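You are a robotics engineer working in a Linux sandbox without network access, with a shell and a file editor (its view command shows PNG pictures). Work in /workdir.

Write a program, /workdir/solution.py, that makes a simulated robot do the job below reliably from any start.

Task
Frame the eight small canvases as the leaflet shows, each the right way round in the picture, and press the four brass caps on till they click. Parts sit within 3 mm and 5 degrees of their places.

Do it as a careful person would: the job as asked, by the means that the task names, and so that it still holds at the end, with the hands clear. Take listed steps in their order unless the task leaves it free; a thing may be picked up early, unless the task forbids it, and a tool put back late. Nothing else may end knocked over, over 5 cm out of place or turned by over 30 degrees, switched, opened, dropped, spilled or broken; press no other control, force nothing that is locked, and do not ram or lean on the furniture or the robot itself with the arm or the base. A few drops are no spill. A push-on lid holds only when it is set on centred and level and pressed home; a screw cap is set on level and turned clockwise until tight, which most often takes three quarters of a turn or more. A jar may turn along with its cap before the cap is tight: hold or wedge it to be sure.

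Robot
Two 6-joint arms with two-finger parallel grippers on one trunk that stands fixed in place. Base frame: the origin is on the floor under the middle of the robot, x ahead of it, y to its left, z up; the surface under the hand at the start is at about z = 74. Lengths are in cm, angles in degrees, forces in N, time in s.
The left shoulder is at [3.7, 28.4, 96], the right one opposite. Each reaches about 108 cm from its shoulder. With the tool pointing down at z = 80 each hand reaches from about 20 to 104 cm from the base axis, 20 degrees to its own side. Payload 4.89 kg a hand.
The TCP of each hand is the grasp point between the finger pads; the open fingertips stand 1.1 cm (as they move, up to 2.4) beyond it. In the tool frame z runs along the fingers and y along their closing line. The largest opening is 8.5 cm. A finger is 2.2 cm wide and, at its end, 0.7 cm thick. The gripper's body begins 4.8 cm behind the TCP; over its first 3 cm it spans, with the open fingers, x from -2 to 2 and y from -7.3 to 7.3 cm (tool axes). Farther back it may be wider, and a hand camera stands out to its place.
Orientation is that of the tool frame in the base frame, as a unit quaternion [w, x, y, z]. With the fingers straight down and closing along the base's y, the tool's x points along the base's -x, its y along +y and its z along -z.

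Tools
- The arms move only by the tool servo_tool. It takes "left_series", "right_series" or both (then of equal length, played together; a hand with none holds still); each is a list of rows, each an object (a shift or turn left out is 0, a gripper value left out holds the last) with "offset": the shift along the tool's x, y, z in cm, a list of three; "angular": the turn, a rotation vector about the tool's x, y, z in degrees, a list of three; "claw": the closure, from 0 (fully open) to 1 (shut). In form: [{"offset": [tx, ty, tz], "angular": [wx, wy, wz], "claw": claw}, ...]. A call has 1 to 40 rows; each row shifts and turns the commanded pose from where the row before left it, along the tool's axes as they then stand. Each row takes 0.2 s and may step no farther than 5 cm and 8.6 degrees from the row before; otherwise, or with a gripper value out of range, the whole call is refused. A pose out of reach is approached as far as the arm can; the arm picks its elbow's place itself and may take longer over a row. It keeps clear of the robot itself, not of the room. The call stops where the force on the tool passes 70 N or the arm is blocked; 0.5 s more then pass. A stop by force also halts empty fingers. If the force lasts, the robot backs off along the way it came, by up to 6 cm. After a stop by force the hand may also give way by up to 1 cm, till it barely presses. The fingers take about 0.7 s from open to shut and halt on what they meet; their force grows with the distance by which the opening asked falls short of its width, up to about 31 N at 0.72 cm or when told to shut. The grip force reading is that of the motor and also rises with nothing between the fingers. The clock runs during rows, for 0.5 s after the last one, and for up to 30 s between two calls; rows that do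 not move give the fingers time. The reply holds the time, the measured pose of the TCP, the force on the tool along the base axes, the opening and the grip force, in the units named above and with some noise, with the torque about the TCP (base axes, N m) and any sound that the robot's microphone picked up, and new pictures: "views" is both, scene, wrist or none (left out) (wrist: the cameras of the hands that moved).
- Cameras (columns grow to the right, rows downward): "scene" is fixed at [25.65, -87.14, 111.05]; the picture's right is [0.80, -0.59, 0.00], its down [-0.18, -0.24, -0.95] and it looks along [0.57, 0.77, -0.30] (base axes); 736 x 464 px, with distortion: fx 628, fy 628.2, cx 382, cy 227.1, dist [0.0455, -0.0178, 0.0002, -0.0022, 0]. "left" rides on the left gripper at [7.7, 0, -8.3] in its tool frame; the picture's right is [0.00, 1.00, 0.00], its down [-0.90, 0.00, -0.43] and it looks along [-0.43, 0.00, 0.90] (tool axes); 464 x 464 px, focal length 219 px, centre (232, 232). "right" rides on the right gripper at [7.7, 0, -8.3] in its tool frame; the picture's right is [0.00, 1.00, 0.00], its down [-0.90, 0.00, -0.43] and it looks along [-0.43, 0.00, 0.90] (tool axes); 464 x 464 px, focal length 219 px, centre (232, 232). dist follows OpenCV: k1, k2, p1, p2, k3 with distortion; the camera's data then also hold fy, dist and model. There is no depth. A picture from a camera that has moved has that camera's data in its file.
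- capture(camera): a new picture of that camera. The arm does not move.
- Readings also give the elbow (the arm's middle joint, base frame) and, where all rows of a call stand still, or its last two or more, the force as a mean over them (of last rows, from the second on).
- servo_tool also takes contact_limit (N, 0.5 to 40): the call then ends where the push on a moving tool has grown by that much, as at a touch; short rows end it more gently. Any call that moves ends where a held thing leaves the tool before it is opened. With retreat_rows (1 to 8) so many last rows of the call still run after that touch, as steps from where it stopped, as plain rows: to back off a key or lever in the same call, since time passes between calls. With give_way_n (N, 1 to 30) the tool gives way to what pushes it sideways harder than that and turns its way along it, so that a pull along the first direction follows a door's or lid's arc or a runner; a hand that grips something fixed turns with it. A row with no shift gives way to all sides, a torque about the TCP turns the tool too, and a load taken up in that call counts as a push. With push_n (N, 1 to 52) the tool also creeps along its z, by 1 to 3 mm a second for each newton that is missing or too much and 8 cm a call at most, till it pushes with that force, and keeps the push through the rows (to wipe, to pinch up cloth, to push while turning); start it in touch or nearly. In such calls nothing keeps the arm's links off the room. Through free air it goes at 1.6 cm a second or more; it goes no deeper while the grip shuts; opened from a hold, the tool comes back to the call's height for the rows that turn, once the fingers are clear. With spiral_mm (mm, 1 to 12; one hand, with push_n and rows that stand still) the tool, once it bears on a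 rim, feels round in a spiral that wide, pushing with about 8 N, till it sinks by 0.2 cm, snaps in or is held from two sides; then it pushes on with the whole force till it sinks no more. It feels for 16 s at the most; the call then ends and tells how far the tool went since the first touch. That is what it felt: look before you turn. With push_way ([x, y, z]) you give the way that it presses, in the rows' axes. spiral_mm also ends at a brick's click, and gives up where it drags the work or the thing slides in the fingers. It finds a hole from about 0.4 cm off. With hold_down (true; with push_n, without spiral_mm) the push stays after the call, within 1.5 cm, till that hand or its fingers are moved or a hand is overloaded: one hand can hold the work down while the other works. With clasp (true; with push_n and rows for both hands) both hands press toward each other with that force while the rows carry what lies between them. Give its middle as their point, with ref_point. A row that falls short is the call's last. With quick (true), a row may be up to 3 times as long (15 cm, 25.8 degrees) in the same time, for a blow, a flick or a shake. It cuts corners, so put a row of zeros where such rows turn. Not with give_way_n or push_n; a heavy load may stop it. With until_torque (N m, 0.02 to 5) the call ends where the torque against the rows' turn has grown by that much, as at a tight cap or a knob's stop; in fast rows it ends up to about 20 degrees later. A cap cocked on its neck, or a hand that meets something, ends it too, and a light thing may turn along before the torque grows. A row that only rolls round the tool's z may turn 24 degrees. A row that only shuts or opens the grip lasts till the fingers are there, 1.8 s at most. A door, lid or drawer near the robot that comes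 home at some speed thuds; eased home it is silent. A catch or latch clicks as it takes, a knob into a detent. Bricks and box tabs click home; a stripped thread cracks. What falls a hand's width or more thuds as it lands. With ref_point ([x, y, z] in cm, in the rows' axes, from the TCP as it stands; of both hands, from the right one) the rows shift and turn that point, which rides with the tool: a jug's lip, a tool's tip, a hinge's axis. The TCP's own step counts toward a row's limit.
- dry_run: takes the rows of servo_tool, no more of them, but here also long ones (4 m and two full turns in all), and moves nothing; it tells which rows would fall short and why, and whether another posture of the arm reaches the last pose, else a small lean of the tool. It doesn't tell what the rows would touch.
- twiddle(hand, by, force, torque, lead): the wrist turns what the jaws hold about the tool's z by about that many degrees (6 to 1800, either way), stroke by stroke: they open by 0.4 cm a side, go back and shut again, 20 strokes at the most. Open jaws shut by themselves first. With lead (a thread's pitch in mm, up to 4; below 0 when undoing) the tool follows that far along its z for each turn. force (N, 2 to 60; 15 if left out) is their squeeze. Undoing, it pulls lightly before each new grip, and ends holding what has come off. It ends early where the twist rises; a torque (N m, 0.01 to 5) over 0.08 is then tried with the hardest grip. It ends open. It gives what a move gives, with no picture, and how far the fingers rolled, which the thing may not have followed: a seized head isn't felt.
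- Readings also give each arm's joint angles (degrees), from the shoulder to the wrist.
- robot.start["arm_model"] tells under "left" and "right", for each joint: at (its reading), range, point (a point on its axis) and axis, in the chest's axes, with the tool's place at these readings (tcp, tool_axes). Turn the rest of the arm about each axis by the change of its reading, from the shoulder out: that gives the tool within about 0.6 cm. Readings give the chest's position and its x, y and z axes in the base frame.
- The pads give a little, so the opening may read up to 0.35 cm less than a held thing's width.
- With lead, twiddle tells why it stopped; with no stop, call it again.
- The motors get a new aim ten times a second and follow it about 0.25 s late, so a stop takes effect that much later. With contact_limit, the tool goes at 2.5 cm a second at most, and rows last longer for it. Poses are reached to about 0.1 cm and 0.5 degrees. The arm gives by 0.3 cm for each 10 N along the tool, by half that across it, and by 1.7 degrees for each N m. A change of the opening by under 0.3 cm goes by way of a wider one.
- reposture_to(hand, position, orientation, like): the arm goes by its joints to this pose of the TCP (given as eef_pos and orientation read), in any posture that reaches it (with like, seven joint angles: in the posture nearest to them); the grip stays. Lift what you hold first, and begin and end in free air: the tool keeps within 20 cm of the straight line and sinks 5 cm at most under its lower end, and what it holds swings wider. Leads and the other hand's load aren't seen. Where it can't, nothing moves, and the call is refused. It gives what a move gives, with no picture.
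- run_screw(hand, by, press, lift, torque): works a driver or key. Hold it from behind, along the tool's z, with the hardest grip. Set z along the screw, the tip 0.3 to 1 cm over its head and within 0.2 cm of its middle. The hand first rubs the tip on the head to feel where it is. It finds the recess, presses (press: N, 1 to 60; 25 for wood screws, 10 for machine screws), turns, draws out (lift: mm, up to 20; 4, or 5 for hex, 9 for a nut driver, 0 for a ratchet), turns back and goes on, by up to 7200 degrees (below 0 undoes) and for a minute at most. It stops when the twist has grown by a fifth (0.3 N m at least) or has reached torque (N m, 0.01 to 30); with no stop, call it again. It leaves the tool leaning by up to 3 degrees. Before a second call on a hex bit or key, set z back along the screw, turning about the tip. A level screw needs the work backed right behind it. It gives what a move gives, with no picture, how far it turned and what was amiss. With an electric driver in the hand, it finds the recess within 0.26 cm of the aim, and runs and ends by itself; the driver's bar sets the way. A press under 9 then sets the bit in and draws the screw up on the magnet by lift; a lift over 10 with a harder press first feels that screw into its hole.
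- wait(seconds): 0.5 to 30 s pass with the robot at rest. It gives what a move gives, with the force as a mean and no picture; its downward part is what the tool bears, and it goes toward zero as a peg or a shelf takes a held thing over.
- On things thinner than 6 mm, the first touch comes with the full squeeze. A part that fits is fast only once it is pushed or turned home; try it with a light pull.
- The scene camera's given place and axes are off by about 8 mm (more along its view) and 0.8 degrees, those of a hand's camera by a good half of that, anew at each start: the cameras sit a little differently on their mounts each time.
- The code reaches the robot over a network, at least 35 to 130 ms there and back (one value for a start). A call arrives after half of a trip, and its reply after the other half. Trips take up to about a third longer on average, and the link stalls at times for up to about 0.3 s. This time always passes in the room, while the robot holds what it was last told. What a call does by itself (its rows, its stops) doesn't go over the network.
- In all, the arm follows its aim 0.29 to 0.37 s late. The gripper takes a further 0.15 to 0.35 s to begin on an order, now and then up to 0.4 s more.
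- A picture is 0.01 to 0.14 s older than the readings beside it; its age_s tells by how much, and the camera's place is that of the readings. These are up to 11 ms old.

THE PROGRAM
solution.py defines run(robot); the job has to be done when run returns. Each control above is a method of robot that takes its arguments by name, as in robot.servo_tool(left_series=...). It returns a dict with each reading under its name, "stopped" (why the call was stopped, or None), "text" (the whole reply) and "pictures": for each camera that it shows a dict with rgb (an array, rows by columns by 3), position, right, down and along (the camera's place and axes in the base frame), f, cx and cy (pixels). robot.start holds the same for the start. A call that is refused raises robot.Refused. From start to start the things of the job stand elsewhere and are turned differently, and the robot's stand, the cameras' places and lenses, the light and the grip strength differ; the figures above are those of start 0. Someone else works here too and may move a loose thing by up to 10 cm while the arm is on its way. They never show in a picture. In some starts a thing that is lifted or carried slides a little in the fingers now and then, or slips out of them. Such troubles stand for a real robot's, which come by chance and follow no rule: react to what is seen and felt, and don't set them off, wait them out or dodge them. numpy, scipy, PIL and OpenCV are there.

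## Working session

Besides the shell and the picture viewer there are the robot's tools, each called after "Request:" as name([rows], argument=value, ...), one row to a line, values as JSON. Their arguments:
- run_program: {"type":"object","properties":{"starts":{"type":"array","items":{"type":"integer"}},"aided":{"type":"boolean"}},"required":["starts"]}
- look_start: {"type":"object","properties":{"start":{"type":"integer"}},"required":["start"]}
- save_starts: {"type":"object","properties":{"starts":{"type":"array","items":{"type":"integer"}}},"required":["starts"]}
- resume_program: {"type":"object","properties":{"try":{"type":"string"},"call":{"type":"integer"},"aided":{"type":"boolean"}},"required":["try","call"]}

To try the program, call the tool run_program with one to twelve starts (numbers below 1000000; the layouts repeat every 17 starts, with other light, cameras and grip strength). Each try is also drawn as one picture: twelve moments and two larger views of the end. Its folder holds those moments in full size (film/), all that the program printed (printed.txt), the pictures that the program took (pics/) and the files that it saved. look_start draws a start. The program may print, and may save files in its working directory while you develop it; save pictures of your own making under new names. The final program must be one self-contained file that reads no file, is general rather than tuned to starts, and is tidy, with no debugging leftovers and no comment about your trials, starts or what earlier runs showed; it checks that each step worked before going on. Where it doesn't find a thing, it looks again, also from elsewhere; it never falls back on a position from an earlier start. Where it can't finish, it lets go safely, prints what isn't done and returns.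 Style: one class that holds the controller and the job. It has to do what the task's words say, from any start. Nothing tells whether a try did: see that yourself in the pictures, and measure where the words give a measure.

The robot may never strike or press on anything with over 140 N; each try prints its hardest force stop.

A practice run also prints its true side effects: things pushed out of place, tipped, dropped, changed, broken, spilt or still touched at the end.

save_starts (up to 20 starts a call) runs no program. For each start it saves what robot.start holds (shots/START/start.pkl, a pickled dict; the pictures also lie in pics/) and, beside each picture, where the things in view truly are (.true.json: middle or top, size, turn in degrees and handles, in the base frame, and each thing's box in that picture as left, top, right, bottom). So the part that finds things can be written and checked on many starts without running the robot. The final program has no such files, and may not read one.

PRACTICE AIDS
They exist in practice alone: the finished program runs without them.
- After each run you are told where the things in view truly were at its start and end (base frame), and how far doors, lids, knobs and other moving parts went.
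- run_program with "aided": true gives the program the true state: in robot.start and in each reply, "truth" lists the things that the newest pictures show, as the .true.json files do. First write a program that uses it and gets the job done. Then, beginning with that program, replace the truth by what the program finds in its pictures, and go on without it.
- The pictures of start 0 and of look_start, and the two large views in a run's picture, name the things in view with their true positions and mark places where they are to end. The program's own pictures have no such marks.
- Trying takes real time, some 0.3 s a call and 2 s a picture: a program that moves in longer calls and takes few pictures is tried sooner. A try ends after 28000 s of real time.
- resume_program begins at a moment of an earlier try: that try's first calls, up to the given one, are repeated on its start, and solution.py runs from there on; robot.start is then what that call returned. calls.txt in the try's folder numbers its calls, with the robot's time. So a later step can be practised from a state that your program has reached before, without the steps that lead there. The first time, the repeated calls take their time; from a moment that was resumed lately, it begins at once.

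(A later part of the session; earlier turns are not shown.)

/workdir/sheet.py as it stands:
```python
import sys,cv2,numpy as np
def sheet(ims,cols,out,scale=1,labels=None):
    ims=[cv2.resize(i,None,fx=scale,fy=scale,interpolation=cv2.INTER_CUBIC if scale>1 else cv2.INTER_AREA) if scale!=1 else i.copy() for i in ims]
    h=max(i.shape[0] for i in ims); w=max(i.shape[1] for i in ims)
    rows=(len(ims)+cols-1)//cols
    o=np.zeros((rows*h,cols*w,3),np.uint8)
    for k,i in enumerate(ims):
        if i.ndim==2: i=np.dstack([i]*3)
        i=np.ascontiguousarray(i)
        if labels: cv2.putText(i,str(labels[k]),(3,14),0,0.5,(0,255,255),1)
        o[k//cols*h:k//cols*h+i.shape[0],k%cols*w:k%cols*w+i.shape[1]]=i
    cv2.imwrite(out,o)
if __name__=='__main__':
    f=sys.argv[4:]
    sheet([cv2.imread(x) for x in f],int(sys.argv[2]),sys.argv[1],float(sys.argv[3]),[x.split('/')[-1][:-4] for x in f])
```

```bash
cd /workdir/dev; cat d_ctl.py
```

```text
class Framer:
    """Drives both arms and does the job. A step that fails raises RuntimeError and is tried anew."""

    def __init__(self, robot):
        self.robot = robot
        self.reading = robot.start
        self.arms = {hand: arm_measures(robot.start, hand) for hand in SIDES}
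        self.aim = {hand: self.tool(hand) for hand in SIDES}
        self.mount = {hand: np.eye(4) for hand in SIDES}
        self.white = {}
        self.working = None
        self.held = None
        self.table = None
        self.standing = np.zeros((0, 3))
        self.board = new_board()
        self.parts = ([new_canvas(colour) for colour in LAYING]
                      + [new_rail(name) for name in RAILS for _ in range(2)]
                      + [new_cap() for _ in PINS])

    # ------------------------------------------------------------ moving

    def tool(self, hand):
        w, x, y, z = self.reading[f'{hand}_orientation']
        return framed(self.reading[f'{hand}_eef_pos'], Rotation.from_quat([x, y, z, w]).as_matrix())

    def gap(self, hand):
        return self.reading[f'{hand}_finger_gap']

    def servo(self, hand, poses, gap=None, still=0, **options):
        """Runs the tool through the poses and tells why it was stopped, if it was."""
        steps = [step_between(a, b) for a, b in zip([self.aim[hand]] + poses, poses)]
        rows = [{'offset': step[:3].tolist(), 'angular': step[3:].tolist()} for step in steps]
        rows += [{} for _ in range(still)]
        if gap is not None:
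            rows[0]['claw'] = float(np.clip(1 - gap / OPEN, 0, 1))
        for first in range(0, len(rows), 40):
            wanted = {key: value for key, value in options.items()
                      if key != 'views' or first + 40 >= len(rows)}
            self.reading = self.robot.servo_tool(**{f'{hand}_series': rows[first:first + 40]}, **wanted)
            if self.reading['stopped']:
                break
        self.follow(hand, poses[-1] if poses else self.aim[hand], np.abs(steps + [np.zeros(6)]).sum(0))
        if self.held:
            self.held.part.pose = self.tool(hand) @ self.held.seat
            if self.gap(hand) < self.held.width - 0.45 or 'left the tool' in (self.reading['stopped'] or ''):
                self.held = None
                raise RuntimeError('it slipped out of the fingers')
        return self.reading['stopped']

    def follow(self, hand, goal, travelled):
        """Keeps track of the commanded pose, from which the next rows count.

        Short moves end with a fresh small error, so their readings correct the belief in part.
        """
        error = step_between(goal, self.tool(hand))
        if self.reading['stopped'] or abs(error[:3]).max() > 0.6 or abs(error[3:]).max() > 1.5:
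            self.aim[hand] = self.tool(hand)
            return
        shares = [0.0 if amount < least else 0.35 if amount < 4 else 1.0
                  for amount, least in ((travelled[:3].sum(), 0.1), (travelled[3:].sum(), 0.5))]
        self.aim[hand] = goal @ stepped(error * np.repeat(shares, 3))

    def go(self, hand, goal, pace=4.5, **options):
        return self.servo(hand, path(self.arms[hand], self.aim[hand], goal, pace), **options)

    def grip(self, hand, gap):
        self.servo(hand, [], gap, still=1)

    def travel(self, hand, goal, gap=None, look=False):
        """Goes to a pose through free air, nearer to the robot where the straight way won't do."""
        self.use(hand)
        arm, start = self.arms[hand], self.aim[hand]
        cloud = self.cloud(self.held and self.held.part)
        routes = []
        for pull in (0, 4, 8, 14, 22):
            inner = [flat(*(pull * unit((arm.base - pose[:3, 3]) * (1, 1, 0)))) @ pose
                     for pose in (start, goal)]
            stops = [start, *(inner if pull else []), goal]
            poses = [pose for a, b in zip(stops, stops[1:]) for pose in path(arm, a, b)]
            trouble = sum(max(0.3 - posture(arm, pose)[0], 0)
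                          + max(1.0 - self.room_for(pose, self.gap(hand), self.gap(hand), cloud), 0)
                          for pose in poses[:-1])
            routes.append((trouble + pull / 100, poses))
            if not trouble:
                break
        poses = min(routes, key=lambda route: route[0])[1]
        return self.arrive(hand, poses, gap, look)

    def arrive(self, hand, poses, gap=None, look=False):
        """Runs through poses that should be free; with look, returns the picture from the last."""
        options = {'still': 2, 'views': 'wrist'} if look else {}
        if self.servo(hand, poses, gap, **options):
            raise RuntimeError('the arm was stopped on its way')
        return self.view(hand, self.reading['pictures'][hand]) if look else None

    def move(self, hand, goal, gap=None, look=False, pace=3.0):
        return self.arrive(hand, path(self.arms[hand], self.aim[hand], goal, pace), gap, look)

    def settle(self, hand, goal):
        """Goes to a pose close by, and again with a small swing till the tool is turned right."""
        self.move(hand, goal)
        for _ in range(6):
            if abs(step_between(goal, self.tool(hand))[3:]).max() < 0.15:
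                return
            self.arrive(hand, [raised(goal, 0.12) @ flat(yaw=0.7), goal])

    def use(self, hand):
        """Makes way for this hand by parking the other."""
        if self.working not in (None, hand):
            self.park(self.working)
        self.working = hand

    def park(self, hand):
        self.working = hand
        if self.aim[hand][2, 3] < TABLE + 14:
            self.move(hand, backed(self.aim[hand], 5))
        self.travel(hand, pointing(56, 52 * SIDES[hand], TABLE + 26), OPEN)
        self.working = None

    # ------------------------------------------------------------ free space

    def others(self, thing=None):
        return [other for other in [self.board] + self.parts
                if other is not thing and other.pose is not None]

    def cloud(self, without=None):
        """Points on all that stands on the table. The leaflets get a wide berth."""
        margins = corners((-2, -2.5, -2), (2, 2.5, 2))
        return np.concatenate([carried(other.pose, other.skin) for other in self.others(without)]
                              + [(self.standing[:, None] + margins).reshape(-1, 3)])

    def room_for(self, tool, least, most, cloud):
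        """The least distance between the gripper at a pose and the cloud."""
        near = cloud[(abs(cloud - backed(tool, 5)[:3, 3]) < (15, 15, 9.5)).all(1)]
        points = carried(inverse(tool), near)
        points[:, 1] = abs(points[:, 1])
        return distance_to_boxes(points, *gripper_boxes(least, most))

    def table_margin(self, points):
        return -(points[:, :2] @ self.table[:, :2].T + self.table[:, 2]).max()

    def footing(self, thing, pose, cloud):
        """A thing's distance, lying at a pose, from the cloud and from the table's edge."""
        low, high = thing.size * (-0.5, -0.5, -99), thing.size * (0.5, 0.5, 99)
        return (distance_to_boxes(carried(inverse(pose), cloud), low[None], high[None]),
                self.table_margin(carried(pose, slab(thing.size))))

    # ------------------------------------------------------------ seeing

    def view(self, hand, picture):
        """A picture, scaled to a white table, with the pose of the camera that took it."""
        rgb = np.float32(picture['rgb'])
        if hand not in self.white:
            colours = rgb[:250].reshape(-1, 3)
            level = colours.min(1)
            self.white[hand] = np.median(colours[level > 0.75 * np.percentile(level, 95)], 0)
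        axes = np.array([picture['right'], picture['down'], picture['along']]).T
        axes = Rotation.from_matrix(axes).as_matrix()
        tool = framed(self.tool(hand)[:3, 3], axes @ np.linalg.inv(CAMERA_AXES))
        view = SimpleNamespace(
            hand=hand, image=rgb / self.white[hand], gap=self.gap(hand), tool=tool,
            given=framed(carried(tool, CAMERA), axes), focal=picture['f'],
            centre=np.array([picture['cx'], picture['cy']]) - 0.5)
        view.pose = view.given @ self.mount[hand]
        view.clear = clear_of_hand(view)
        return view

    def survey(self, hand, x=70.0, lean=6.0):
        """A row of pictures over one hand's half of the table, from the outside in."""
        return [self.travel(hand, camera_at(x, SIDES[hand] * y, TABLE + 34, 0, lean), OPEN, True)
                for y in (56, 43, 30, 17, 5)]

    def calibrate(self, hand, views):
        """Finds how the camera really sits on the hand, from pictures of the board from all round."""
        x, y = self.board.pose[:2, 3]
        side, around = SIDES[hand], []
        for yaw, lean, height in ((0, 0, 26), (-65, 10, 21), (-25, -18, 19), (55, -5, 17),
                                  (110, -25, 21), (145, -25, 16)):
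            for back in range(2, 20, 3):
                tool = flat(x - back, y + side * back / 2) @ camera_at(0, 0, TABLE + height, side * yaw, lean)
                if posture(self.arms[hand], tool)[0] > 1:
                    around.append(self.travel(hand, tool, OPEN, True))
                    break
        start, mount = self.board.pose, np.eye(4)
        slack = np.r_[LYING, 1, 1, 1, 1.5, 1.5, 1.5]
        for reach in (14, 12, 10, 8, 6, 4, 3, 2, 2, 2):
            terms = [edge_terms(view, self.board, [], reach) for view in around]
            drift = np.r_[step_between(start, self.board.pose), step_between(np.eye(4), mount)]
            step, _ = robust_step(*(np.concatenate(values) for values in zip(*terms)), reach, drift, slack)
            self.board.pose, mount = self.board.pose @ stepped(step[:6]), mount @ stepped(step[6:])
            for view in around + views:
                view.pose = view.given @ mount
        self.mount[hand] = mount
        return fit_outline(self.board, self.board.pose, around, [], STEADY, [2]).support > 0.85

    def check(self, thing, start, views, slack=LYING, off=0.8):
        """The thing's pose near a starting pose, or None if the pictures don't show it there."""
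        views = sorted(views, key=lambda view: np.linalg.norm(view.pose[:3, 3] - start[:3, 3]))[:4]
        reach = np.clip(off * views[0].focal / np.linalg.norm(views[0].pose[:3, 3] - start[:3, 3]), 3, 14)
        others = [other for other in self.others(thing) if other.place is not None or thing is not self.board]
        fit = fit_outline(thing, start, views, others, slack, np.geomspace(reach, 2, 5).round())
        if fit.seen < 12 or fit.spread[:2].max() > 0.12:
            return None
        if thing.kind != 'canvas':
            return fit.pose if fit.support > (0.7 if thing.kind == 'cap' else 0.62) else None
        best = max(views, key=lambda view: face_seen(view, fit.pose)[1].mean().round(1))
        likely = fit_face(thing, fit.pose, best, STEADY, [2]).support > 0.55
        return fit.pose if likely and fit.support > 0.5 else None

    def find(self, thing, views, window=ROOM):
        """Looks for a thing in pictures that were taken; sets its pose if it is there."""
        rivals = [other.pose[:3, 3] for other in self.others(thing) if other.kind == thing.kind]
        for start in sightings(thing, views, window, TABLE, 12):
            if self.table is not None and self.table_margin(start[None, :3, 3]) < 0:
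                continue
            pose = self.check(thing, start, views)
            if pose is not None and all(np.linalg.norm(pose[:3, 3] - rival) > 1.3 for rival in rivals):
                self.put(thing, pose)
                return True
        return False

    def put(self, thing, pose):
        """Notes a thing's pose. What is fitted to the board goes along with it."""
        thing.pose = pose
        for part in self.parts:
            if part.place is not None:
                part.pose = self.board.pose @ part.place

    def search(self, thing, hand):
        """Looks for a thing round where it last was, then over the whole table."""
        if thing.pose is not None:
            x, y = thing.pose[:2, 3]
            window = ((x - 18, x + 18), (y - 18, y + 18))
            views = [self.overlook(hand, x, y + side) for side in (-6, 6)]
            if self.find(thing, views, window):
                return
        for x, lean in ((70, 6), (80, 14), (62, -4)):
            if self.find(thing, [view for side in SIDES for view in self.survey(side, x, lean)]):
                return
        raise RuntimeError('it is nowhere to be seen')

    def overlook(self, hand, x, y, height=27.0):
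        """A picture of a spot from as nearly above it as the arm can."""
        for back in range(5, 60, 3):
            way = unit(np.array([x, y]) - self.arms[hand].base[:2])
            lean = np.clip(np.degrees(np.arctan2(back, height)) - 15, 0, 30)
            tool = camera_at(*((x, y) - back * way), TABLE + height, np.degrees(np.arctan2(*way[::-1])), lean)
            if posture(self.arms[hand], tool)[0] > 1 and self.room_for(tool, OPEN, OPEN, self.cloud()) > 3:
                break
        return self.travel(hand, tool, None if self.held else OPEN, True)

    def track_board(self, view):
        """Brings the board's pose up to date; False if it isn't where it was."""
        others = [other for other in self.others(self.board)
                  if np.linalg.norm(other.pose[:2, 3] - view.tool[:2, 3]) < 32]
        for slack, reaches in ((STEADY, (4, 3, 2, 2)), (5 * STEADY, (14, 10, 6, 4, 2, 2))):
            fit = fit_outline(self.board, self.board.pose, [view], others, slack, reaches)
            if fit.seen < 10:
                return True
            if fit.support > 0.7:
                self.put(self.board, fit.pose)
                return True
        return False

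    def take_stock(self):
        """Surveys the table, calibrates both cameras and finds all the parts."""
        for hand in SIDES:
            self.park(hand)
        views = []
        for hand in SIDES:
            row = self.survey(hand)
            views += row
            if not self.find(self.board, views):
                self.search(self.board, hand)
            if not any(self.calibrate(hand, row) for _ in range(2)):
                raise RuntimeError(f'the {hand} camera could not be calibrated')
        self.table = table_outline(views)
        self.standing = standing_points(views)
        for part in self.parts:
            self.find(part, views)
```

```bash
cd /workdir/dev; cat e_job.py; cat dbg.py; cat off.py; cat show.py
```

```text
    # ------------------------------------------------------------ planning

    def places(self, part):
        """The free places for a part, as poses on the board."""
        level = BOARD[2]
        if part.kind == 'canvas':
            free = [flat(*SLOTS[COLOURS.index(part.name)], level)]
        elif part.name == 'long rail':
            free = [flat(0, side * PINS[0][1], level) for side in (1, -1)]
        elif part.name == 'short rail':
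            free = [flat(side * PINS[0][0], 0, level, 90) for side in (1, -1)]
        else:
            free = [flat(x, y, level + RAILS['long rail'][2]) for x, y in PINS]
        taken = [other.place for other in self.parts if other.name == part.name and other.place is not None]
        return [place for place in free if all(np.linalg.norm((place - t)[:2, 3]) > 1 for t in taken)]

    def holds(self, part, pose, cloud=None, placing=False):
        """For each hand and style, the cheapest grip that works on the part at a pose."""
        best = {}
        for hand, grip in product(SIDES, grips(part)):
            tool = pose @ grip.tool
            cost = grip.cost / 2 + strain(self.arms[hand], tool)
            key = (hand, grip.style)
            if cost >= best.get(key, (np.inf,))[0] or (placing and grip.rolled):
                continue
            if cloud is not None:
                opening = grip.width + 0.5 if placing else grip.opening
                room = self.room_for(tool, grip.width, opening, cloud)
                cost += np.inf if room < 0.1 else 0.0 if placing else 3 * max(0.9 - room, 0)
            if cost < best.get(key, (np.inf,))[0]:
                best[key] = (cost, grip)
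        return best

    def plan(self, part):
        """Chooses hand and grip, and a place on the board or else a spot for a new grip."""
        cloud = self.cloud(part)
        picks = self.holds(part, part.pose, cloud)
        if not picks:
            raise RuntimeError('no grip reaches it')
        settings = [(self.holds(part, self.board.pose @ place, cloud, True), place)
                    for place in self.places(part)]
        settings = [(options, place) for options, place in settings if options]
        if not settings:
            raise RuntimeError('its place is out of reach')
        direct = [(picks[key][0] + options[key][0], key, place)
                  for options, place in settings for key in options if key in picks]
        cost, key, place = min(direct, key=lambda entry: entry[0], default=(np.inf, None, None))
        first = min(picks, key=lambda way: picks[way][0])
        options = min((options for options, _ in settings), key=lambda o: min(c for c, _ in o.values()))
        if cost > picks[first][0] + min(c for c, _ in options.values()) + 4.5:
            spot = self.stopover(part, first, options, cloud)
            if spot is not None:
                return SimpleNamespace(hand=first[0], grip=picks[first][1], place=None, spot=spot)
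        if key is None:
            raise RuntimeError('no way to bring it to its place')
        return SimpleNamespace(hand=key[0], grip=picks[key][1], place=place, spot=None)

    def stopover(self, part, way, onward, cloud):
        """A free spot where a part held one way can be laid down and taken up another way."""
        hand, style = way
        seats = grips(part)
        arriving = [grip for grip in seats if grip.style == style]
        leaving = sorted(((cost + grip.cost / 2, side, grip) for (side, kept), (cost, _) in onward.items()
                          for grip in seats if grip.style == kept), key=lambda entry: entry[0])[:12]
        ground = np.unique(np.round(cloud * (1, 1, 0)), axis=0)
        best, lowest = None, np.inf
        for x, y, yaw in product(range(66, 92, 3), range(-54, 58, 3),
                                 [0] if part.kind == 'cap' else range(0, 360, 30)):
            spot = flat(x, y, TABLE, yaw)
            cost = np.linalg.norm((spot - part.pose)[:2, 3]) / 40
            if cost >= lowest:
                continue
            room, margin = self.footing(part, spot, ground[(abs(ground[:, :2] - (x, y)) < 20).all(1)])
            if room < 2 or margin < 2:
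                continue
            cost += max(4.5 - room, 0) + max(5 - margin, 0) / 2
            cost += min(strain(self.arms[hand], spot @ grip.tool) for grip in arriving)
            if cost < lowest:
                cost += min(rest + strain(self.arms[side], spot @ grip.tool) for rest, side, grip in leaving)
            if cost < lowest:
                best, lowest = spot, cost
        return best

    def board_station(self):
        """Where the board can slide to, past the loose parts, so that both arms reach it best."""
        ground = np.unique(np.round(self.cloud(self.board) * (2, 2, 0)) / 2, axis=0)
        start = self.board.pose
        least = min(1.0, self.footing(self.board, start, ground)[0] - 0.2)

        def effort(pose):
            return sum(max(np.linalg.norm((carried(pose, (*point, 0)) - self.arms[hand].base)[:2]) - 89, 0) ** 2
                       for hand, points in (('left', SLOTS), ('right', PINS)) for point in points) / 30

        stations = []
        for dx, dy, turn in product(range(-16, 1), range(-10, 11), range(-24, 25, 4)):
            pose = flat(dx, dy) @ start @ flat(yaw=turn)
            margin = self.table_margin(carried(pose, slab(BOARD)))
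            if margin > 2 or not (dx or dy or turn):
                cost = effort(pose) + max(6 - margin, 0) ** 2 / 4 + np.hypot(dx, dy) / 10 + abs(turn) / 20
                stations.append((cost + bool(dx or dy or turn), dx, dy, turn))
        for _, dx, dy, turn in sorted(stations):
            poses = (flat(s * dx, s * dy) @ start @ flat(yaw=s * turn) for s in np.linspace(1, 0.1, 10))
            if all(self.footing(self.board, pose, ground)[0] > least for pose in poses):
                return flat(dx, dy) @ start @ flat(yaw=turn)
        return start

    # ------------------------------------------------------------ handling

    def draw_board_near(self):
        """Slides the board, held by one of its blocks, to where it is easy to work on."""
        for _ in range(3):
            station = self.board_station()
            if np.allclose(station, self.board.pose):
                return
            choices = []
            for hand, (x, y), yaw, lean in product(SIDES, SLOTS, (90, 270), (0, -12, 12)):
                seat = backed(pointing(x, y, BOARD[2] + 0.3 + abs(lean) / 50, yaw, lean), fingertip(BLOCK[0]))
                cost = sum(strain(self.arms[hand], pose @ seat) for pose in (self.board.pose, station))
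                choices.append((cost + abs(x) / 3 + abs(lean) / 12 + (hand != self.working) / 2, hand, seat))
            _, hand, seat = min(choices, key=lambda choice: choice[0])
            if not (self.track_board(self.travel(hand, backed(self.board.pose @ seat, 9), BLOCK[0] + 1.4, True))
                    and self.track_board(self.move(hand, backed(self.board.pose @ seat, 2), look=True))):
                self.move(hand, backed(self.aim[hand], 6))
                self.search(self.board, hand)
                continue
            gripped = not self.go(hand, self.board.pose @ seat, 0.4, contact_limit=5)
            if gripped:
                self.grip(hand, 0)
                gripped = abs(self.gap(hand) - BLOCK[0]) < 0.4
            if gripped:
                self.go(hand, station @ seat, 0.6, contact_limit=15)
                self.put(self.board, self.board.pose @ stepped(
                    step_between(self.board.pose, self.tool(hand) @ inverse(seat)) * (1, 1, 0, 0, 0, 1)))
            self.grip(hand, BLOCK[0] + 1.2)
            if not self.track_board(self.move(hand, backed(self.aim[hand], 11), look=True)):
                self.search(self.board, hand)
            if gripped:
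                return

    def spot_again(self, part, view):
        """Finds a loose part in a new picture; True if it is still about where it was."""
        before = part.pose
        pose = self.check(part, before, [view])
        if pose is None:
            self.move(view.hand, backed(self.aim[view.hand], 6))
            self.search(part, view.hand)
            return False
        part.pose = pose @ flat(yaw=yaw_of(before) - yaw_of(pose)) if part.kind == 'cap' else pose
        return np.linalg.norm((pose - before)[:2, 3]) < 0.8

    def pick(self, part):
        """Takes up a part, looking at it twice on the way down, and returns the plan for it."""
        for _ in range(5):
            plan = self.plan(part)
            hand, grip = plan.hand, plan.grip
            if not self.spot_again(part, self.travel(hand, backed(part.pose @ grip.tool, 9), grip.opening, True)):
                continue
            view = self.move(hand, backed(part.pose @ grip.tool, part.size[2] + 0.6), look=True)
            if self.spot_again(part, view):
                break
        else:
            raise RuntimeError('it keeps moving')
        if part.kind == 'canvas':
            face, clear = face_seen(view, part.pose)
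            part.face = np.where(clear[..., None] > 0, face, part.face)
        tool = part.pose @ grip.tool
        self.move(hand, backed(tool, part.size[2]))
        if self.go(hand, tool, 0.4, contact_limit=5):
            raise RuntimeError('the fingers met something')
        self.grip(hand, 0)
        if abs(self.gap(hand) - grip.width) > 0.35:
            raise RuntimeError('the fingers did not close on it')
        error = step_between(tool, self.tool(hand)) * (1, 0, 1, 0, 1, 0)
        seat = inverse(grip.tool @ stepped(error))
        self.held = SimpleNamespace(part=part, seat=seat, width=grip.width, hand=hand)
        return plan

    def carry(self, goal):
        """Lifts the held part clear of the pins and brings it over a pose; returns that pose.

        A rail or a cap is turned whichever way suits the arm.
        """
        held, arm = self.held, self.arms[self.held.hand]
        cloud = self.cloud(held.part)
        turns = {'canvas': [0], 'rail': [0, 180], 'cap': range(0, 360, 5)}[held.part.kind]

        def cost(pose):
            tool = pose @ inverse(held.seat)
            return (min(strain(arm, tool), 50 - posture(arm, tool)[0])
                    + 30 * max(0.2 - self.room_for(tool, held.width, held.width + 0.5, cloud), 0))

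        goal = min((goal @ flat(yaw=turn) for turn in turns), key=cost)
        height = TABLE + PIN_TOP + (1.5 if held.part.kind == 'cap' else 0.8)
        self.move(held.hand, raised(self.aim[held.hand], max(height - held.part.pose[2, 3], 0)), pace=1.5)
        self.travel(held.hand, raised(goal, height - goal[2, 3]) @ inverse(held.seat))
        return goal

    def gauge(self, view):
        """Measures how the held part sits in the fingers, in which it may have slid."""
        held = self.held
        part, start = held.part, view.tool @ held.seat
        across = abs(held.seat[1, :3])
        slack = np.r_[np.where(across > 0.5, 0.05, 0.5), np.where(across > 0.5, 5.0, 0.3)]
        if part.kind == 'canvas':
            fit = fit_face(part, start, view, slack)
        else:
            fit = fit_outline(part, start, [view], self.others(part), slack * (1, 1, 0.1, 1, 1, 1), (8, 5, 3, 2, 2))
        if fit.support > 0.6:
            held.seat = inverse(view.tool) @ fit.pose
            part.pose = fit.pose
        return fit.support > 0.6

    def let_go(self, look=False):
        held, self.held = self.held, None
        self.grip(held.hand, min(held.width + 0.6, OPEN))
        self.move(held.hand, backed(self.aim[held.hand], 2.5), pace=1.2)
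        return self.move(held.hand, backed(self.aim[held.hand], 8), look=look)

    def lay_down(self, spot):
        held = self.held
        spot = self.carry(spot)
        self.gauge(self.move(held.hand, raised(spot, 1.5) @ inverse(held.seat), look=True))
        self.move(held.hand, raised(spot, 1.0) @ inverse(held.seat))
        self.go(held.hand, raised(spot, -0.6) @ inverse(held.seat), 0.15, contact_limit=2.5)
        self.let_go()
        held.part.pose = spot

    def fit(self, place):
        """Brings the held part over its place, lines it up by sight and lowers it home by feel."""
        held = self.held
        hand, part = held.hand, held.part
        goal = self.carry(self.board.pose @ place)
        place = inverse(self.board.pose) @ goal
        entry = {'canvas': BLOCK[2], 'long rail': PIN_TOP - BOARD[2], 'short rail': PIN_TOP - BOARD[2] - 1.2,
                 'cap': PIN_TOP - place[2, 3]}[part.name if part.kind == 'rail' else part.kind]

        def tool_at(height, aside=np.eye(4)):
            return raised(self.board.pose @ place @ aside, height) @ inverse(held.seat)

        for attempt in range(10):
            view = self.move(hand, tool_at(entry + 0.7), look=True)
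            self.gauge(view)
            if not self.track_board(view):
                raise RuntimeError('the board is not where it was')
            radius, angle = 0.05 * np.sqrt(max(attempt - 1, 0)), 2.4 * attempt
            aside = flat(radius * np.cos(angle), radius * np.sin(angle))
            self.settle(hand, tool_at(entry + 0.35, aside))
            if part.kind == 'cap':
                home = self.press(tool_at(0, aside))
            else:
                home = not self.go(hand, tool_at(entry - 0.6, aside), 0.08, contact_limit=1.2)
                if home:
                    self.go(hand, tool_at(-0.35, aside), 0.2, contact_limit=5)
                    home = part.pose[2, 3] - goal[2, 3] < 0.25
            if home:
                part.place = inverse(self.board.pose) @ part.pose
                part.place = place
                view = self.let_go(look=True)
                self.track_board(view)
                return
        raise RuntimeError('it would not go home')

    def press(self, home):
        hand = self.held.hand
        self.go(hand, raised(home, -0.3), 0.08, contact_limit=3)
        self.go(hand, raised(home, -1.3), 0.1, contact_limit=30)
        return 'click' in self.reading['text']

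    def recover(self):
        hand = self.working
        if self.held:
            raise RuntimeError('still holding')
        if hand and self.aim[hand][2, 3] < TABLE + 11:
            self.grip(hand, max(self.gap(hand), 1) + 0.8)
            self.move(hand, backed(self.aim[hand], 8))

    def mount_part(self, part):
        for _ in range(6):
            try:
                if part.pose is None:
                    self.search(part, self.working)
                plan = self.pick(part)
                if plan.spot is not None:
                    self.lay_down(plan.spot)
                    continue
                self.fit(plan.place)
                return True
            except RuntimeError as trouble:
                print(f'{part.name}: {trouble}')
                self.recover()
        return False

    def work(self):
        self.take_stock()
        self.board.pose = self.board.pose @ flat(yaw=0 if self.board.pose[0, 1] > 0 else 180)
        self.draw_board_near()
        for part in self.parts:
            if not self.mount_part(part):
                break
        self.park(self.working)


def run(robot):
    Framer(robot).work()
"""dev wrapper: logs what the Framer does"""
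import os; os.environ['OMP_NUM_THREADS']='1'; os.environ['OPENBLAS_NUM_THREADS']='1'
import sys,pickle,time,traceback,copy
import src
from src import *
def P(T):
    if T is None: return 'None'
    return '(%.2f %.2f %.2f y%.2f t%.1f)'%(*T[:3,3],yaw_of(T),tilt_of(T))
def V(v): return '['+' '.join('%.2f'%x for x in v)+']'
class Dbg(Framer):
    def __init__(s,robot):
        s.f=open('log.txt','w',buffering=1); s.n=0; s.nv=0; s.views=[]; s.depth=0; s.t0=time.time()
        super().__init__(robot)
        me=s
        for name in('fit_outline','fit_face'):
            def mk(fn,name):
                def w(thing,start,*a,**k):
                    r=fn(thing,start,*a,**k)
                    if me.loud: me.log('   ',name[4:],thing.name,'sup %.2f'%r.support,'n',getattr(r,'seen',''),'d',V(step_between(start,r.pose)))
                    return r
                return w
            setattr(src,name,mk(getattr(src,'_'+name,None) or getattr(src,name),name)); setattr(src,'_'+name,globals()[name])
        s.loud=False
    def log(s,*a): print('%4.0f #%d'%(s.reading['t'],s.n),*a,file=s.f)
    def truth(s,part):
        T=[t for t in s.reading.get('truth') or [] if t['name'].split()[0]==part.name.split()[0] or (part.name=='cap' and 'cap' in t['name']) or (part.name=='board' and 'board' in t['name'])]
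        if not T or part.pose is None: return ''
        t=min(T,key=lambda t:np.hypot(*(np.array(t['centre'][:2])-part.pose[:2,3]))); return 'TRUE %s z%.1f y%s t%s'%(t['centre'][:2],t['foot_top_z'][0],t['yaw'],t['tilt'])
    def servo(s,hand,poses,gap=None,still=0,**k):
        s.n+=(len(poses)+still+39)//40
        try: return super().servo(hand,poses,gap,still,**k)
        finally:
            L=s.reading
            extra=[l[:150] for l in L['text'].split('\n') if l and not l.startswith(('t:','left_','right_','chest','left joints','right joints','truth'))]
            err=step_between(poses[-1],s.tool(hand)) if poses else np.zeros(6)
            if 'contact_limit' in k or 'push_n' in k or extra or abs(err[:3]).max()>.5 or gap==0 or abs(err[3:]).max()>1:
                s.log('  servo',{a:b for a,b in k.items() if a!='views'},'left %.2f'%(s.tool(hand)[2,3]-poses[-1][2,3]) if poses else '','err',V(err),'F',L.get(hand+'_mean force',L[hand+'_wrist_force']),'T',L[hand+'_torque'],'gap',s.gap(hand),[e.replace('the force on the tool changed by as much as was asked','TOUCH')[:60 if 'as much as' in e else 150] for e in extra])
    def view(s,hand,pic):
        v=super().view(hand,pic); v.id=s.nv; s.nv+=1
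        d={k:x for k,x in vars(v).items() if k not in('image','clear')}; d.update(rgb=np.array(pic['rgb']),white=s.white[hand],call=s.n,truth=s.reading.get('truth'),things=[(t.name,t.pose,t.place) for t in [s.board]+s.parts],held=s.held and (s.parts.index(s.held.part) if False else [i for i,p in enumerate(s.parts) if p is s.held.part][0],s.held.seat,getattr(s.held.part,'face',None)))
        os.makedirs('views',exist_ok=True); pickle.dump(d,open('views/%03d.pkl'%v.id,'wb'))
        if s.loud: s.log('  view',v.id)
        return v
    def state(s): return {k:v for k,v in vars(s).items() if k in('mount','white','working','held','table','standing','board','parts','aim','arms')}
    def calibrate(s,h,v):
        r=super().calibrate(h,v); s.log('calib',h,r,V(step_between(np.eye(4),s.mount[h])),P(s.board.pose),s.truth(s.board)); return r
    def take_stock(s):
        super().take_stock(); s.log('stock; standing',len(s.standing),'missing',[p.name for p in s.parts if p.pose is None]); s.loud=True
        pickle.dump(s.state(),open('stock.pkl','wb'))
    def board_station(s):
        r=super().board_station(); s.log('station',P(s.board.pose),'->',P(r)); return r
    def plan(s,part):
        t=time.time(); r=super().plan(part); s.log('plan',part.name,P(part.pose),r.hand,r.grip.style,'place',P(r.place),'spot',P(r.spot),'%.1fs'%(time.time()-t)); return r
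    def search(s,t,*a):
        s.log('SEARCH',t.name,P(t.pose),s.truth(t)); r=super().search(t,*a); s.log('found',t.name,P(t.pose),s.truth(t)); return r
    def let_go(s,*a,**k):
        p=s.held.part; s.log('let go',P(inverse(s.board.pose)@p.pose)); r=super().let_go(*a,**k); s.log('released',p.name,P(p.pose),s.truth(p),'board',P(s.board.pose)); return r
    def recover(s,*a):
        s.log('RECOVER',repr(sys.exc_info()[1])); return super().recover(*a)
    def mount_part(s,part):
        s.log('=====',part.name); pickle.dump(s.state(),open('state_%d.pkl'%s.n,'wb')); return super().mount_part(part)
def run(robot):
    d=Dbg(robot)
    try: d.work()
    except Exception: d.log(traceback.format_exc()); print(traceback.format_exc()[-600:])
    d.log('END real %.0fs'%(time.time()-d.t0))
import os; os.environ['OMP_NUM_THREADS']='1'; os.environ['OPENBLAS_NUM_THREADS']='1'
import sys,pickle,time; sys.path.insert(0,'/workdir')
from src import *
from sheet import sheet
np.set_printoptions(precision=3,suppress=True,linewidth=170)
NOM=np.array([[0,1,0],[-.9023,0,-.4311],[-.4311,0,.9023]]).T
STARTS=[0,1,3,4,5,7,8,9,10,11,14,15]
def white_of(ims):
    px=np.concatenate([i[:250:4,::4].reshape(-1,3) for i in ims]).astype(float)
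    b=px.min(1); m=b>0.75*np.percentile(b,95)
    return np.median(px[m],0)
def mkview(s,white,mount=np.eye(4),mode='tcp'):
    C=np.array([s['right'],s['down'],s['along']]).T; u,_,vt=np.linalg.svd(C); C=u@vt
    p=np.array(s['position'])
    if mode=='tcp': p=s['tcp']+C@NOM.T@np.array([7.7,0,-8.3])
    if mode=='tool': C=s['R']@NOM; p=s['tcp']+s['R']@np.array([7.7,0,-8.3])
    v=SimpleNamespace(hand=s['cam'],image=(s['rgb']/white).astype(np.float32),given=framed(p,C),focal=s['f'],centre=np.array([s['cx'],s['cy']])-.5,gap=s['gap'],tool=framed(s['tcp'],s['R']),truth=s['truth'],rgb=s['rgb'])
    v.pose=v.given@mount; v.clear=clear_of_hand(v); return v
def load(st,mode='tcp'):
    S=pickle.load(open(f'/workdir/runs/008_start{st}/shots.pkl','rb')); V={}
    for h in SIDES:
        s=[x for x in S if x['cam']==h][:14]; w=white_of([x['rgb'] for x in s[:4]])
        V[h]=[mkview(x,w,mode=mode) for x in s]
    T={}
    for x in S:
        for t in x['truth'] or []: T[(t['name'],tuple(t['centre']))]=t
    return V,list(T.values())
def tpose(t): return flat(t['centre'][0],t['centre'][1],t['foot_top_z'][0],t['yaw'])
def draw(v,things,sc=1,mask=True):
    im=np.clip(v.image*215,0,255).astype(np.uint8)[...,::-1].copy()
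    if mask: im[v.clear<.5,:2]//=2
    im=cv2.resize(im,None,fx=sc,fy=sc,interpolation=cv2.INTER_CUBIC)
    for t in things:
        P,px,n,st=outline(v,t,[o for o in things if o is not t])
        if not len(P): continue
        o,s=edge_offsets(v,px,n,st,2)
        for p,oo,ss in zip(px,o,s):
            x,y=np.round((p+.5)*sc-.5).astype(int); cv2.circle(im,(x,y),0 if sc<2 else 1,(0,255,0) if abs(oo)<1 and ss>.05 else (255,0,255),-1)
    return im

def calload(st):
    V,T=load(st); M,B=pickle.load(open('/workdir/dev/cal.pkl','rb'))[st]
    for h in SIDES:
        for v in V[h]: v.pose=v.given@M[h]
    b=new_board(); b.pose=B
    return V,T,b
def thing_of(t):
    n=t['name']
    o=new_canvas(n.split()[0]) if 'canvas' in n else new_rail(n.split()[0]+' rail') if 'rail' in n else new_cap() if 'cap' in n else new_board()
    o.pose=tpose(t)
    if 'rail' in n and t['size'][0]<5: o.pose=o.pose@flat(yaw=90)
    return o
def rview(run,i):
    import glob
    d=pickle.load(open(glob.glob(f'/workdir/runs/{run}*/views/{i:03d}.pkl')[0],'rb')); v=SimpleNamespace(**d)
    v.image=np.float32(v.rgb/v.white); v.clear=clear_of_hand(v); v.objs=[]; v.hp=None
    for k,(n,p,pl) in enumerate(v.things):
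        o=new_board() if n=='board' else new_cap() if n=='cap' else new_rail(n) if 'rail' in n else new_canvas(n)
        o.pose=p; o.place=pl
        if v.held and v.held[0]==k-1:
            v.hp=o; o.pose=v.tool@v.held[1]
            if v.held[2] is not None: o.face=v.held[2]
        if p is not None: v.objs.append(o)
    return v
def u8(im): return np.clip(im[...,::-1]*215,0,255).astype(np.uint8)
from off import *
run=sys.argv[1]; ids=[int(x) for x in sys.argv[2].split(',')]; sc=float(sys.argv[3]) if len(sys.argv)>3 else 1
vs=[rview(run,i) for i in ids]
sheet([draw(v,v.objs,1,False) for v in vs],min(len(vs),int(4/sc)),'/workdir/v/a.png',sc,ids)
```

```bash
cd /workdir; cat runs/010_start0/log.txt | cut -c1-260; ls runs/010_start0; ls runs; head -c 1500 runs/010_start0/calls.txt
```

```text
  14 #7 SEARCH board None 
  75 #30 found board (81.48 -1.71 74.00 y91.67 t0.0) TRUE [81.3, -1.7] z74.0 y-88.0 t0
  99 #37 calib left True [-0.32 0.43 0.56 -0.25 0.62 0.35] (81.32 -1.66 74.00 y91.86 t0.0) TRUE [81.3, -1.7] z74.0 y-88.0 t0
 134 #50 calib right True [-0.03 0.05 0.08 0.30 0.16 -0.04] (81.34 -1.67 74.00 y91.74 t0.0) TRUE [81.3, -1.7] z74.0 y-88.0 t0
 134 #50 stock; standing 125 missing []
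 134 #50 station (81.34 -1.67 74.00 y-88.26 t0.0) -> (78.34 -1.67 74.00 y-88.26 t0.0)
 166 #51   view 42
 166 #51     outline board sup 1.00 n 452 d [0.01 0.02 0.00 -0.00 -0.00 0.00]
 168 #52   view 43
 168 #52     outline board sup 0.98 n 235 d [0.00 -0.03 0.00 -0.00 -0.00 -0.00]
 169 #53   servo {'contact_limit': 5} left 0.05 err [-0.13 0.07 -0.05 -0.12 0.11 0.03] F [0.7, 0.4, -0.5] T [0.01, -0.01, 0.02] gap 4.7 []
 171 #54   servo {}  err [0.00 0.00 0.00 0.00 0.00 0.00] F [-0.29, -1.79, 0.22] T [-0.15, 0.35, 0.04] gap 3.35 []
 174 #55   servo {'contact_limit': 15} left 0.02 err [-0.08 0.06 -0.02 -0.12 0.11 0.14] F [-1.3, -2.5, -0.3] T [-0.03, 0.0, -0.12] gap 3.35 []
 178 #57   view 44
 178 #57     outline board sup 1.00 n 468 d [-0.00 -0.07 -0.00 -0.00 -0.00 -0.18]
 178 #57 ===== purple
 178 #57 plan purple (82.10 18.69 74.00 y86.02 t0.0) left (270, -12, 0) place (9.60 4.45 1.06 y0.00 t0.0) spot None 0.5s
 185 #59   view 45
 185 #59     outline purple sup 0.98 n 124 d [0.04 -0.00 -0.00 0.00 -0.00 0.05]
 185 #59     face purple sup 0.90 n  d [-0.02 0.03 -0.00 0.00 -0.00 0.04]
 187 #60   view 46
 187 #60     outline purple sup 0.11 n 124 d [0.93 -0.37 0.00 0.00 -0.00 20.17]
 187 #60     face purple sup 0.17 n  d [0.03 0.06 -0.00 0.00 -0.00 -0.15]
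 188 #61 SEARCH purple (82.11 18.73 74.00 y86.07 t0.0) TRUE [79.6, 24.1] z74.0 y106.0 t0
 190 #62   view 47
 192 #63   view 48
 192 #63     outline purple sup 0.83 n 259 d [-0.16 0.03 -0.00 -0.00 0.00 -4.15]
 192 #63     face purple sup 0.89 n  d [-0.01 0.04 -0.00 0.00 -0.00 0.06]
 192 #63 found purple (79.63 24.07 74.00 y105.85 t0.0) TRUE [79.6, 24.1] z74.0 y106.0 t0
 192 #63 plan purple (79.63 24.07 74.00 y105.85 t0.0) left (270, -12, 0) place (9.60 4.45 1.06 y0.00 t0.0) spot None 0.4s
 195 #64   view 49
 195 #64     outline purple sup 1.00 n 120 d [-0.01 -0.00 -0.00 -0.00 -0.00 0.25]
 195 #64     face purple sup 0.89 n  d [-0.02 0.03 -0.00 0.00 -0.00 0.05]
 197 #65   view 50
 197 #65     outline purple sup 0.91 n 138 d [0.02 -0.03 -0.00 0.00 -0.00 0.01]
 197 #65     face purple sup 0.85 n  d [-0.00 0.04 -0.00 0.00 -0.00 0.08]
 199 #67   servo {'contact_limit': 5} left 0.12 err [-0.11 0.10 -0.15 -0.07 -0.18 0.15] F [-0.4, -0.1, -0.1] T [0.03, 0.02, 0.03] gap 6.72 []
 202 #68   servo {}  err [0.00 0.00 0.00 0.00 0.00 0.00] F [-0.01, 0.04, 0.08] T [0.0, -0.03, -0.02] gap 5.14 []
 210 #71   view 51
 210 #71     face purple sup 0.74 n  d [0.04 -0.17 -0.24 -3.42 0.11 0.39]
 210 #71     outline board sup 0.98 n 94 d [0.02 0.02 -0.00 0.00 -0.00 0.03]
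 220 #79   servo {'contact_limit': 1.2} left 0.50 err [0.12 0.01 -0.48 -0.30 0.16 0.12] F [-0.3, -0.5, 0.0] T [-0.03, 0.01, 0.05] gap 5.14 ['stopped in row 8 (left hand): TOUCH; the commanded pose now ']
 222 #80   view 52
 222 #80     face purple sup 0.68 n  d [-0.00 0.42 0.31 10.27 -0.09 0.62]
 222 #80     outline board sup 1.00 n 105 d [0.01 -0.01 0.00 0.00 -0.00 -0.00]
 225 #82   servo {'contact_limit': 1.2} left 0.72 err [0.13 -0.00 -0.71 0.10 0.07 0.14] F [0.1, 0.5, 1.1] T [0.01, -0.05, 0.04] gap 5.14 ['stopped in row 6 (left hand): TOUCH; the commanded pose now ']
 226 #83   view 53
 226 #83     face purple sup 0.79 n  d [-0.01 -0.06 0.23 -4.75 0.06 -0.00]
 226 #83     outline board sup 0.94 n 101 d [-0.00 -0.01 -0.00 0.00 -0.00 0.00]
 236 #91   servo {'contact_limit': 1.2} left 0.64 err [0.16 0.00 -0.63 0.05 0.26 0.13] F [-0.2, 0.6, 0.3] T [0.0, -0.05, 0.01] gap 5.14 ['stopped in row 7 (left hand): TOUCH; the commanded pose now ']
 238 #92   view 54
 238 #92     face purple sup 0.76 n  d [0.01 -0.28 -0.38 -4.37 0.14 -0.00]
 238 #92     outline board sup 0.96 n 95 d [0.02 -0.00 0.00 0.00 -0.00 0.01]
 250 #100   servo {'contact_limit': 1.2} left 0.57 err [0.16 0.02 -0.55 -0.09 0.04 -0.22] F [0.2, -0.2, 0.1] T [0.0, -0.01, 0.01] gap 5.14 ['stopped in row 7 (left hand): TOUCH; the commanded pose now ']
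 251 #101   view 55
 251 #101     face purple sup 0.63 n  d [0.01 0.57 -0.01 15.46 -0.28 0.45]
 251 #101     outline board sup 1.00 n 98 d [0.01 0.00 0.00 0.00 -0.00 -0.01]
 253 #102   servo {} left 0.03 err [-0.20 -0.08 -0.03 0.09 4.01 -0.17] F [0.4, 0.2, -0.3] T [0.01, 0.02, 0.03] gap 5.14 ['left hand out of reach, approached as far as the arm can: row 2 (row 2: joint 3 at its end (1 is at the shoulder); short by 0.1 cm and 4.0
 254 #103   servo {} left 0.06 err [-0.24 -0.13 -0.05 0.09 4.01 -0.17] F [-0.3, -0.8, -0.1] T [0.0, -0.04, 0.01] gap 5.14 ['left hand out of reach, approached as far as the arm can: row 1 (row 1: joint 3 at its end (1 is at the shoulder); short by 0.3 cm and 4
 255 #104   servo {} left 0.05 err [-0.31 -0.20 -0.04 -0.02 3.32 0.41] F [-1.3, -0.2, 0.7] T [0.01, 0.02, 0.02] gap 5.14 ['left hand out of reach, approached as far as the arm can: row 1 (row 1: joint 3 at its end (1 is at the shoulder); short by 0.3 cm and 4.
 256 #105   servo {} left 0.04 err [-0.38 -0.26 -0.03 -0.36 2.86 0.41] F [-0.1, 0.5, 0.8] T [0.02, 0.02, -0.02] gap 5.14 ['left hand out of reach, approached as far as the arm can: row 1 (row 1: joint 3 at its end (1 is at the shoulder); short by 0.5 cm and 3.
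 257 #106   servo {} left 0.05 err [-0.37 -0.25 -0.04 -0.36 2.98 0.41] F [0.0, 0.6, 0.0] T [0.03, 0.02, -0.02] gap 5.14 ['left hand out of reach, approached as far as the arm can: row 1 (row 1: joint 3 at its end (1 is at the shoulder); short by 0.5 cm and 3.0
 258 #107   servo {} left 0.05 err [-0.47 -0.32 -0.04 -0.25 2.63 0.41] F [0.1, -0.8, 0.4] T [0.02, -0.02, -0.04] gap 5.14 ['left hand out of reach, approached as far as the arm can: row 1 (row 1: joint 3 at its end (1 is at the shoulder); short by 0.5 cm and 3
 259 #108   servo {} left 0.02 err [-0.48 -0.33 -0.01 -0.59 2.41 0.41] F [0.7, -0.8, -0.3] T [0.06, -0.01, 0.0] gap 5.14 ['left hand out of reach, approached as far as the arm can: row 1 (row 1: joint 3 at its end (1 is at the shoulder); short by 0.6 cm and 2.
 260 #109   servo {'contact_limit': 1.2} left 0.95 err [-0.47 -0.32 -0.94 -0.47 2.52 0.41] F [0.7, 0.5, 2.3] T [0.01, -0.07, 0.01] gap 5.14 ['stopped in row 4 (left hand): TOUCH; the commanded pose now ']
 261 #110   servo {} left -0.35 err [-0.47 -0.39 0.36 -0.36 2.52 0.30] F [1.3, 1.4, 3.9] T [0.06, -0.14, 0.01] gap 5.14 ['left hand out of reach, approached as far as the arm can: row 1 (row 1: joint 3 at its end (1 is at the shoulder); short by 0.7 cm and 3.0
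 261 #110   view 56
 261 #110     face purple sup 0.81 n  d [-0.02 -0.15 0.48 -10.13 0.02 -0.23]
 261 #110     outline board sup 0.94 n 107 d [-0.02 0.00 0.00 0.00 -0.00 0.02]
 264 #112   servo {'contact_limit': 1.2} left 0.94 err [0.09 -0.06 -0.94 -0.13 0.08 -0.18] F [1.3, 0.4, -0.7] T [0.04, -0.05, 0.0] gap 5.14 ['stopped in row 3 (left hand): TOUCH; the commanded pose now ']
 265 #113   view 57
 265 #113     face purple sup 0.77 n  d [0.01 -0.26 -0.32 -4.43 0.11 -0.06]
 265 #113     outline board sup 0.93 n 95 d [0.02 0.00 -0.00 0.00 -0.00 0.00]
 274 #120   servo {'contact_limit': 1.2} left 0.59 err [0.13 -0.03 -0.58 -0.01 0.14 -0.11] F [0.2, 0.2, 0.0] T [0.01, 0.02, 0.02] gap 5.14 ['stopped in row 7 (left hand): TOUCH; the commanded pose now ']
 275 #121   view 58
 275 #121     face purple sup 0.62 n  d [-0.01 0.71 -0.05 18.62 -0.01 0.36]
 275 #121     outline board sup 1.00 n 94 d [-0.00 0.01 -0.00 0.00 -0.00 0.00]
 277 #122   servo {} left 0.07 err [-0.29 -0.02 -0.04 -0.39 7.26 -0.14] F [1.0, -0.1, -0.5] T [-0.01, 0.01, 0.01] gap 5.14 ['left hand out of reach, approached as far as the arm can: row 3 (row 3: joint 3 at its end (1 is at the shoulder); short by 0.2 cm and 
 278 #123   servo {} left 0.05 err [-0.33 -0.09 -0.01 -0.27 7.38 -0.03] F [-0.2, 0.2, 0.7] T [-0.01, -0.01, -0.01] gap 5.14 ['left hand out of reach, approached as far as the arm can: row 1 (row 1: joint 3 at its end (1 is at the shoulder); short by 0.4 cm and
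 279 #124   servo {} left 0.04 err [-0.42 -0.17 0.00 -0.50 6.69 -0.14] F [-0.1, 0.8, 0.0] T [-0.01, 0.0, 0.02] gap 5.14 ['left hand out of reach, approached as far as the arm can: row 1 (row 1: joint 3 at its end (1 is at the shoulder); short by 0.4 cm and 7.0
 280 #125   servo {} left 0.02 err [-0.48 -0.23 0.03 -0.39 6.69 -0.14] F [0.9, 0.3, -0.8] T [0.01, 0.0, 0.02] gap 5.14 ['left hand out of reach, approached as far as the arm can: row 1 (row 1: joint 3 at its end (1 is at the shoulder); short by 0.6 cm and 6.0 
 281 #126   servo {} left 0.03 err [-0.54 -0.28 0.02 -0.39 6.69 -0.14] F [-0.1, -0.3, 0.4] T [0.01, -0.03, 0.01] gap 5.14 ['left hand out of reach, approached as far as the arm can: row 1 (row 1: joint 3 at its end (1 is at the shoulder); short by 0.6 cm and 6
 282 #127   servo {} left 0.07 err [-0.54 -0.29 -0.02 -0.61 6.12 -0.13] F [-0.2, 0.5, 1.1] T [0.01, -0.06, 0.0] gap 5.14 ['left hand out of reach, approached as far as the arm can: row 1 (row 1: joint 3 at its end (1 is at the shoulder); short by 0.7 cm and 6.
 283 #128   servo {} left 0.06 err [-0.55 -0.30 -0.01 -0.50 6.12 -0.02] F [0.9, -0.8, 1.4] T [-0.02, -0.1, -0.05] gap 5.14 ['left hand out of reach, approached as far as the arm can: row 1 (row 1: joint 3 at its end (1 is at the shoulder); short by 0.7 cm and 
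 284 #129   servo {'contact_limit': 1.2} left 1.06 err [-0.66 -0.32 -1.00 -0.61 5.89 -0.02] F [0.3, -0.6, 0.5] T [0.01, -0.02, 0.0] gap 5.14 ['stopped in row 3 (left hand): TOUCH; the commanded pose now ']
 285 #130   servo {} left -0.23 err [-0.69 -0.42 0.30 -0.61 5.77 -0.02] F [0.0, -0.7, 0.5] T [-0.01, -0.04, -0.04] gap 5.14 ['left hand out of reach, approached as far as the arm can: row 1 (row 1: joint 3 at its end (1 is at the shoulder); short by 0.9 cm and
 285 #130   view 59
 285 #130     face purple sup 0.78 n  d [-0.00 0.00 0.79 -10.72 -0.05 -0.16]
 285 #130     outline board sup 1.00 n 111 d [-0.01 -0.01 0.00 0.00 -0.00 -0.00]
 295 #138   servo {'contact_limit': 1.2} left 0.50 err [-0.17 0.10 -0.51 -0.01 -0.59 0.06] F [0.8, -0.4, 0.9] T [0.04, -0.05, 0.04] gap 5.14 ['stopped in row 2 (left hand): TOUCH; the commanded pose now ']
 296 #139   view 60
 296 #139     face purple sup 0.77 n  d [0.03 0.08 0.04 2.58 -0.31 0.10]
 296 #139     outline board sup 0.41 n 98 d [0.11 -0.03 -0.00 -0.00 -0.00 -0.20]
 296 #139     outline board sup 0.93 n 97 d [0.10 -0.17 0.00 0.00 -0.00 -0.89]
 306 #147   servo {'contact_limit': 1.2} left 0.64 err [-0.20 -0.01 -0.65 0.22 -0.53 0.10] F [-0.5, -0.8, 0.7] T [0.03, 0.0, 0.02] gap 5.14 ['stopped in row 3 (left hand): TOUCH; the commanded pose now ']
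 306 #147 RECOVER RuntimeError('it would not go home')
 306 #147 Traceback (most recent call last):
  File "/workdir/dev/src.py", line 1212, in mount_part
    self.fit(plan.place)
    ~~~~~~~~^^^^^^^^^^^^
  File "/workdir/dev/src.py", line 1187, in fit
    raise RuntimeError('it would not go home')
RuntimeError: it would not go home

During handling of the above exception, another exception occurred:

Traceback (most recent call last):
  File "/workdir/dev/dbg.py", line 64, in run
    try: d.work()
         ~~~~~~^^
  File "/workdir/dev/src.py", line 1224, in work
    if not self.mount_part(part):
           ~~~~~~~~~~~~~~~^^^^^^
  File "/workdir/dev/dbg.py", line 61, in mount_part
    s.log('=====',part.name); pickle.dump(s.state(),open('state_%d.pkl'%s.n,'wb')); return super().mount_part(part)
                                                                                           ~~~~~~~~~~~~~~~~~~^^^^^^
  File "/workdir/dev/src.py", line 1216, in mount_part
    self.recover()
    ~~~~~~~~~~~~^^
  File "/workdir/dev/dbg.py", line 59, in recover
    s.log('RECOVER',repr(sys.exc_info()[1])); return super().recover(*a)
                                                     ~~~~~~~~~~~~~~~^^^^
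  File "/workdir/dev/src.py", line 1198, in recover
    raise RuntimeError('still holding')
RuntimeError: still holding

 306 #147 END real 384s
calls.txt
film
film.png
log.txt
pics
printed.txt
solution.py
state_57.pkl
stock.pkl
views
002_start0
003_start0
004_start1
005_start0
006_start0
007_start0
008_start0
008_start1
008_start10
008_start11
008_start14
008_start15
008_start3
008_start4
008_start5
008_start7
008_start8
008_start9
009_start0
010_start0
1 2.7 s servo_tool
2 4.9 s servo_tool
3 7.2 s servo_tool
4 9.0 s servo_tool
5 10.8 s servo_tool
6 12.6 s servo_tool
7 14.4 s servo_tool
8 20.8 s servo_tool
9 22.6 s servo_tool
10 24.4 s servo_tool
11 26.1 s servo_tool
12 27.9 s servo_tool
13 32.1 s servo_tool
14 34.4 s servo_tool
15 36.2 s servo_tool
16 38.0 s servo_tool
17 39.8 s servo_tool
18 41.5 s servo_tool
19 49.5 s servo_tool
20 53.1 s servo_tool
21 54.9 s servo_tool
22 56.7 s servo_tool
23 58.5 s servo_tool
24 60.4 s servo_tool
25 63.8 s servo_tool
26 66.7 s servo_tool
27 68.7 s servo_tool
28 70.6 s servo_tool
29 72.5 s servo_tool
30 75.2 s servo_tool
31 79.9 s servo_tool
32 83.9 s servo_tool
33 87.1 s servo_tool
34 90.1 s servo_tool
35 93.7 s servo_tool
36 96.9 s servo_tool
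37 99.1 s servo_tool
38 101.2 s servo_tool
39 106.3 s servo_tool
40 108.5 s servo_tool
41 110.3 s servo_tool
42 112.0 s servo_tool
43 113.8 s servo_tool
44 115.6 s servo_tool
45 118.8 s servo_tool
46 122.0 s servo_tool
47 125.1 s servo_tool
48 128.7 s servo_tool
49 131.9 s servo_tool
50 134.1 s servo_tool
51 165.7 s servo_tool
52 167.6 s servo_tool
53 169.4 s servo_tool
54 170.8 s servo_tool
55 173.7 s servo_tool
56 176.0 s servo_tool
57 177.9 s servo_tool
58 181.7 s servo_tool
59 185.1 s servo_tool
60 186.9 s servo_tool
61 188.2 s servo_tool
62 190.1 s servo_tool
63 191.9 s servo_tool
64 194.9 s servo_tool
65 196.8 s servo_tool
66 197.9 s servo_tool
67 199.4 s servo_tool
68 201.5 s servo_tool
69 203.0 s servo_tool
70 208.8 s servo_tool
71 210.2 s
```

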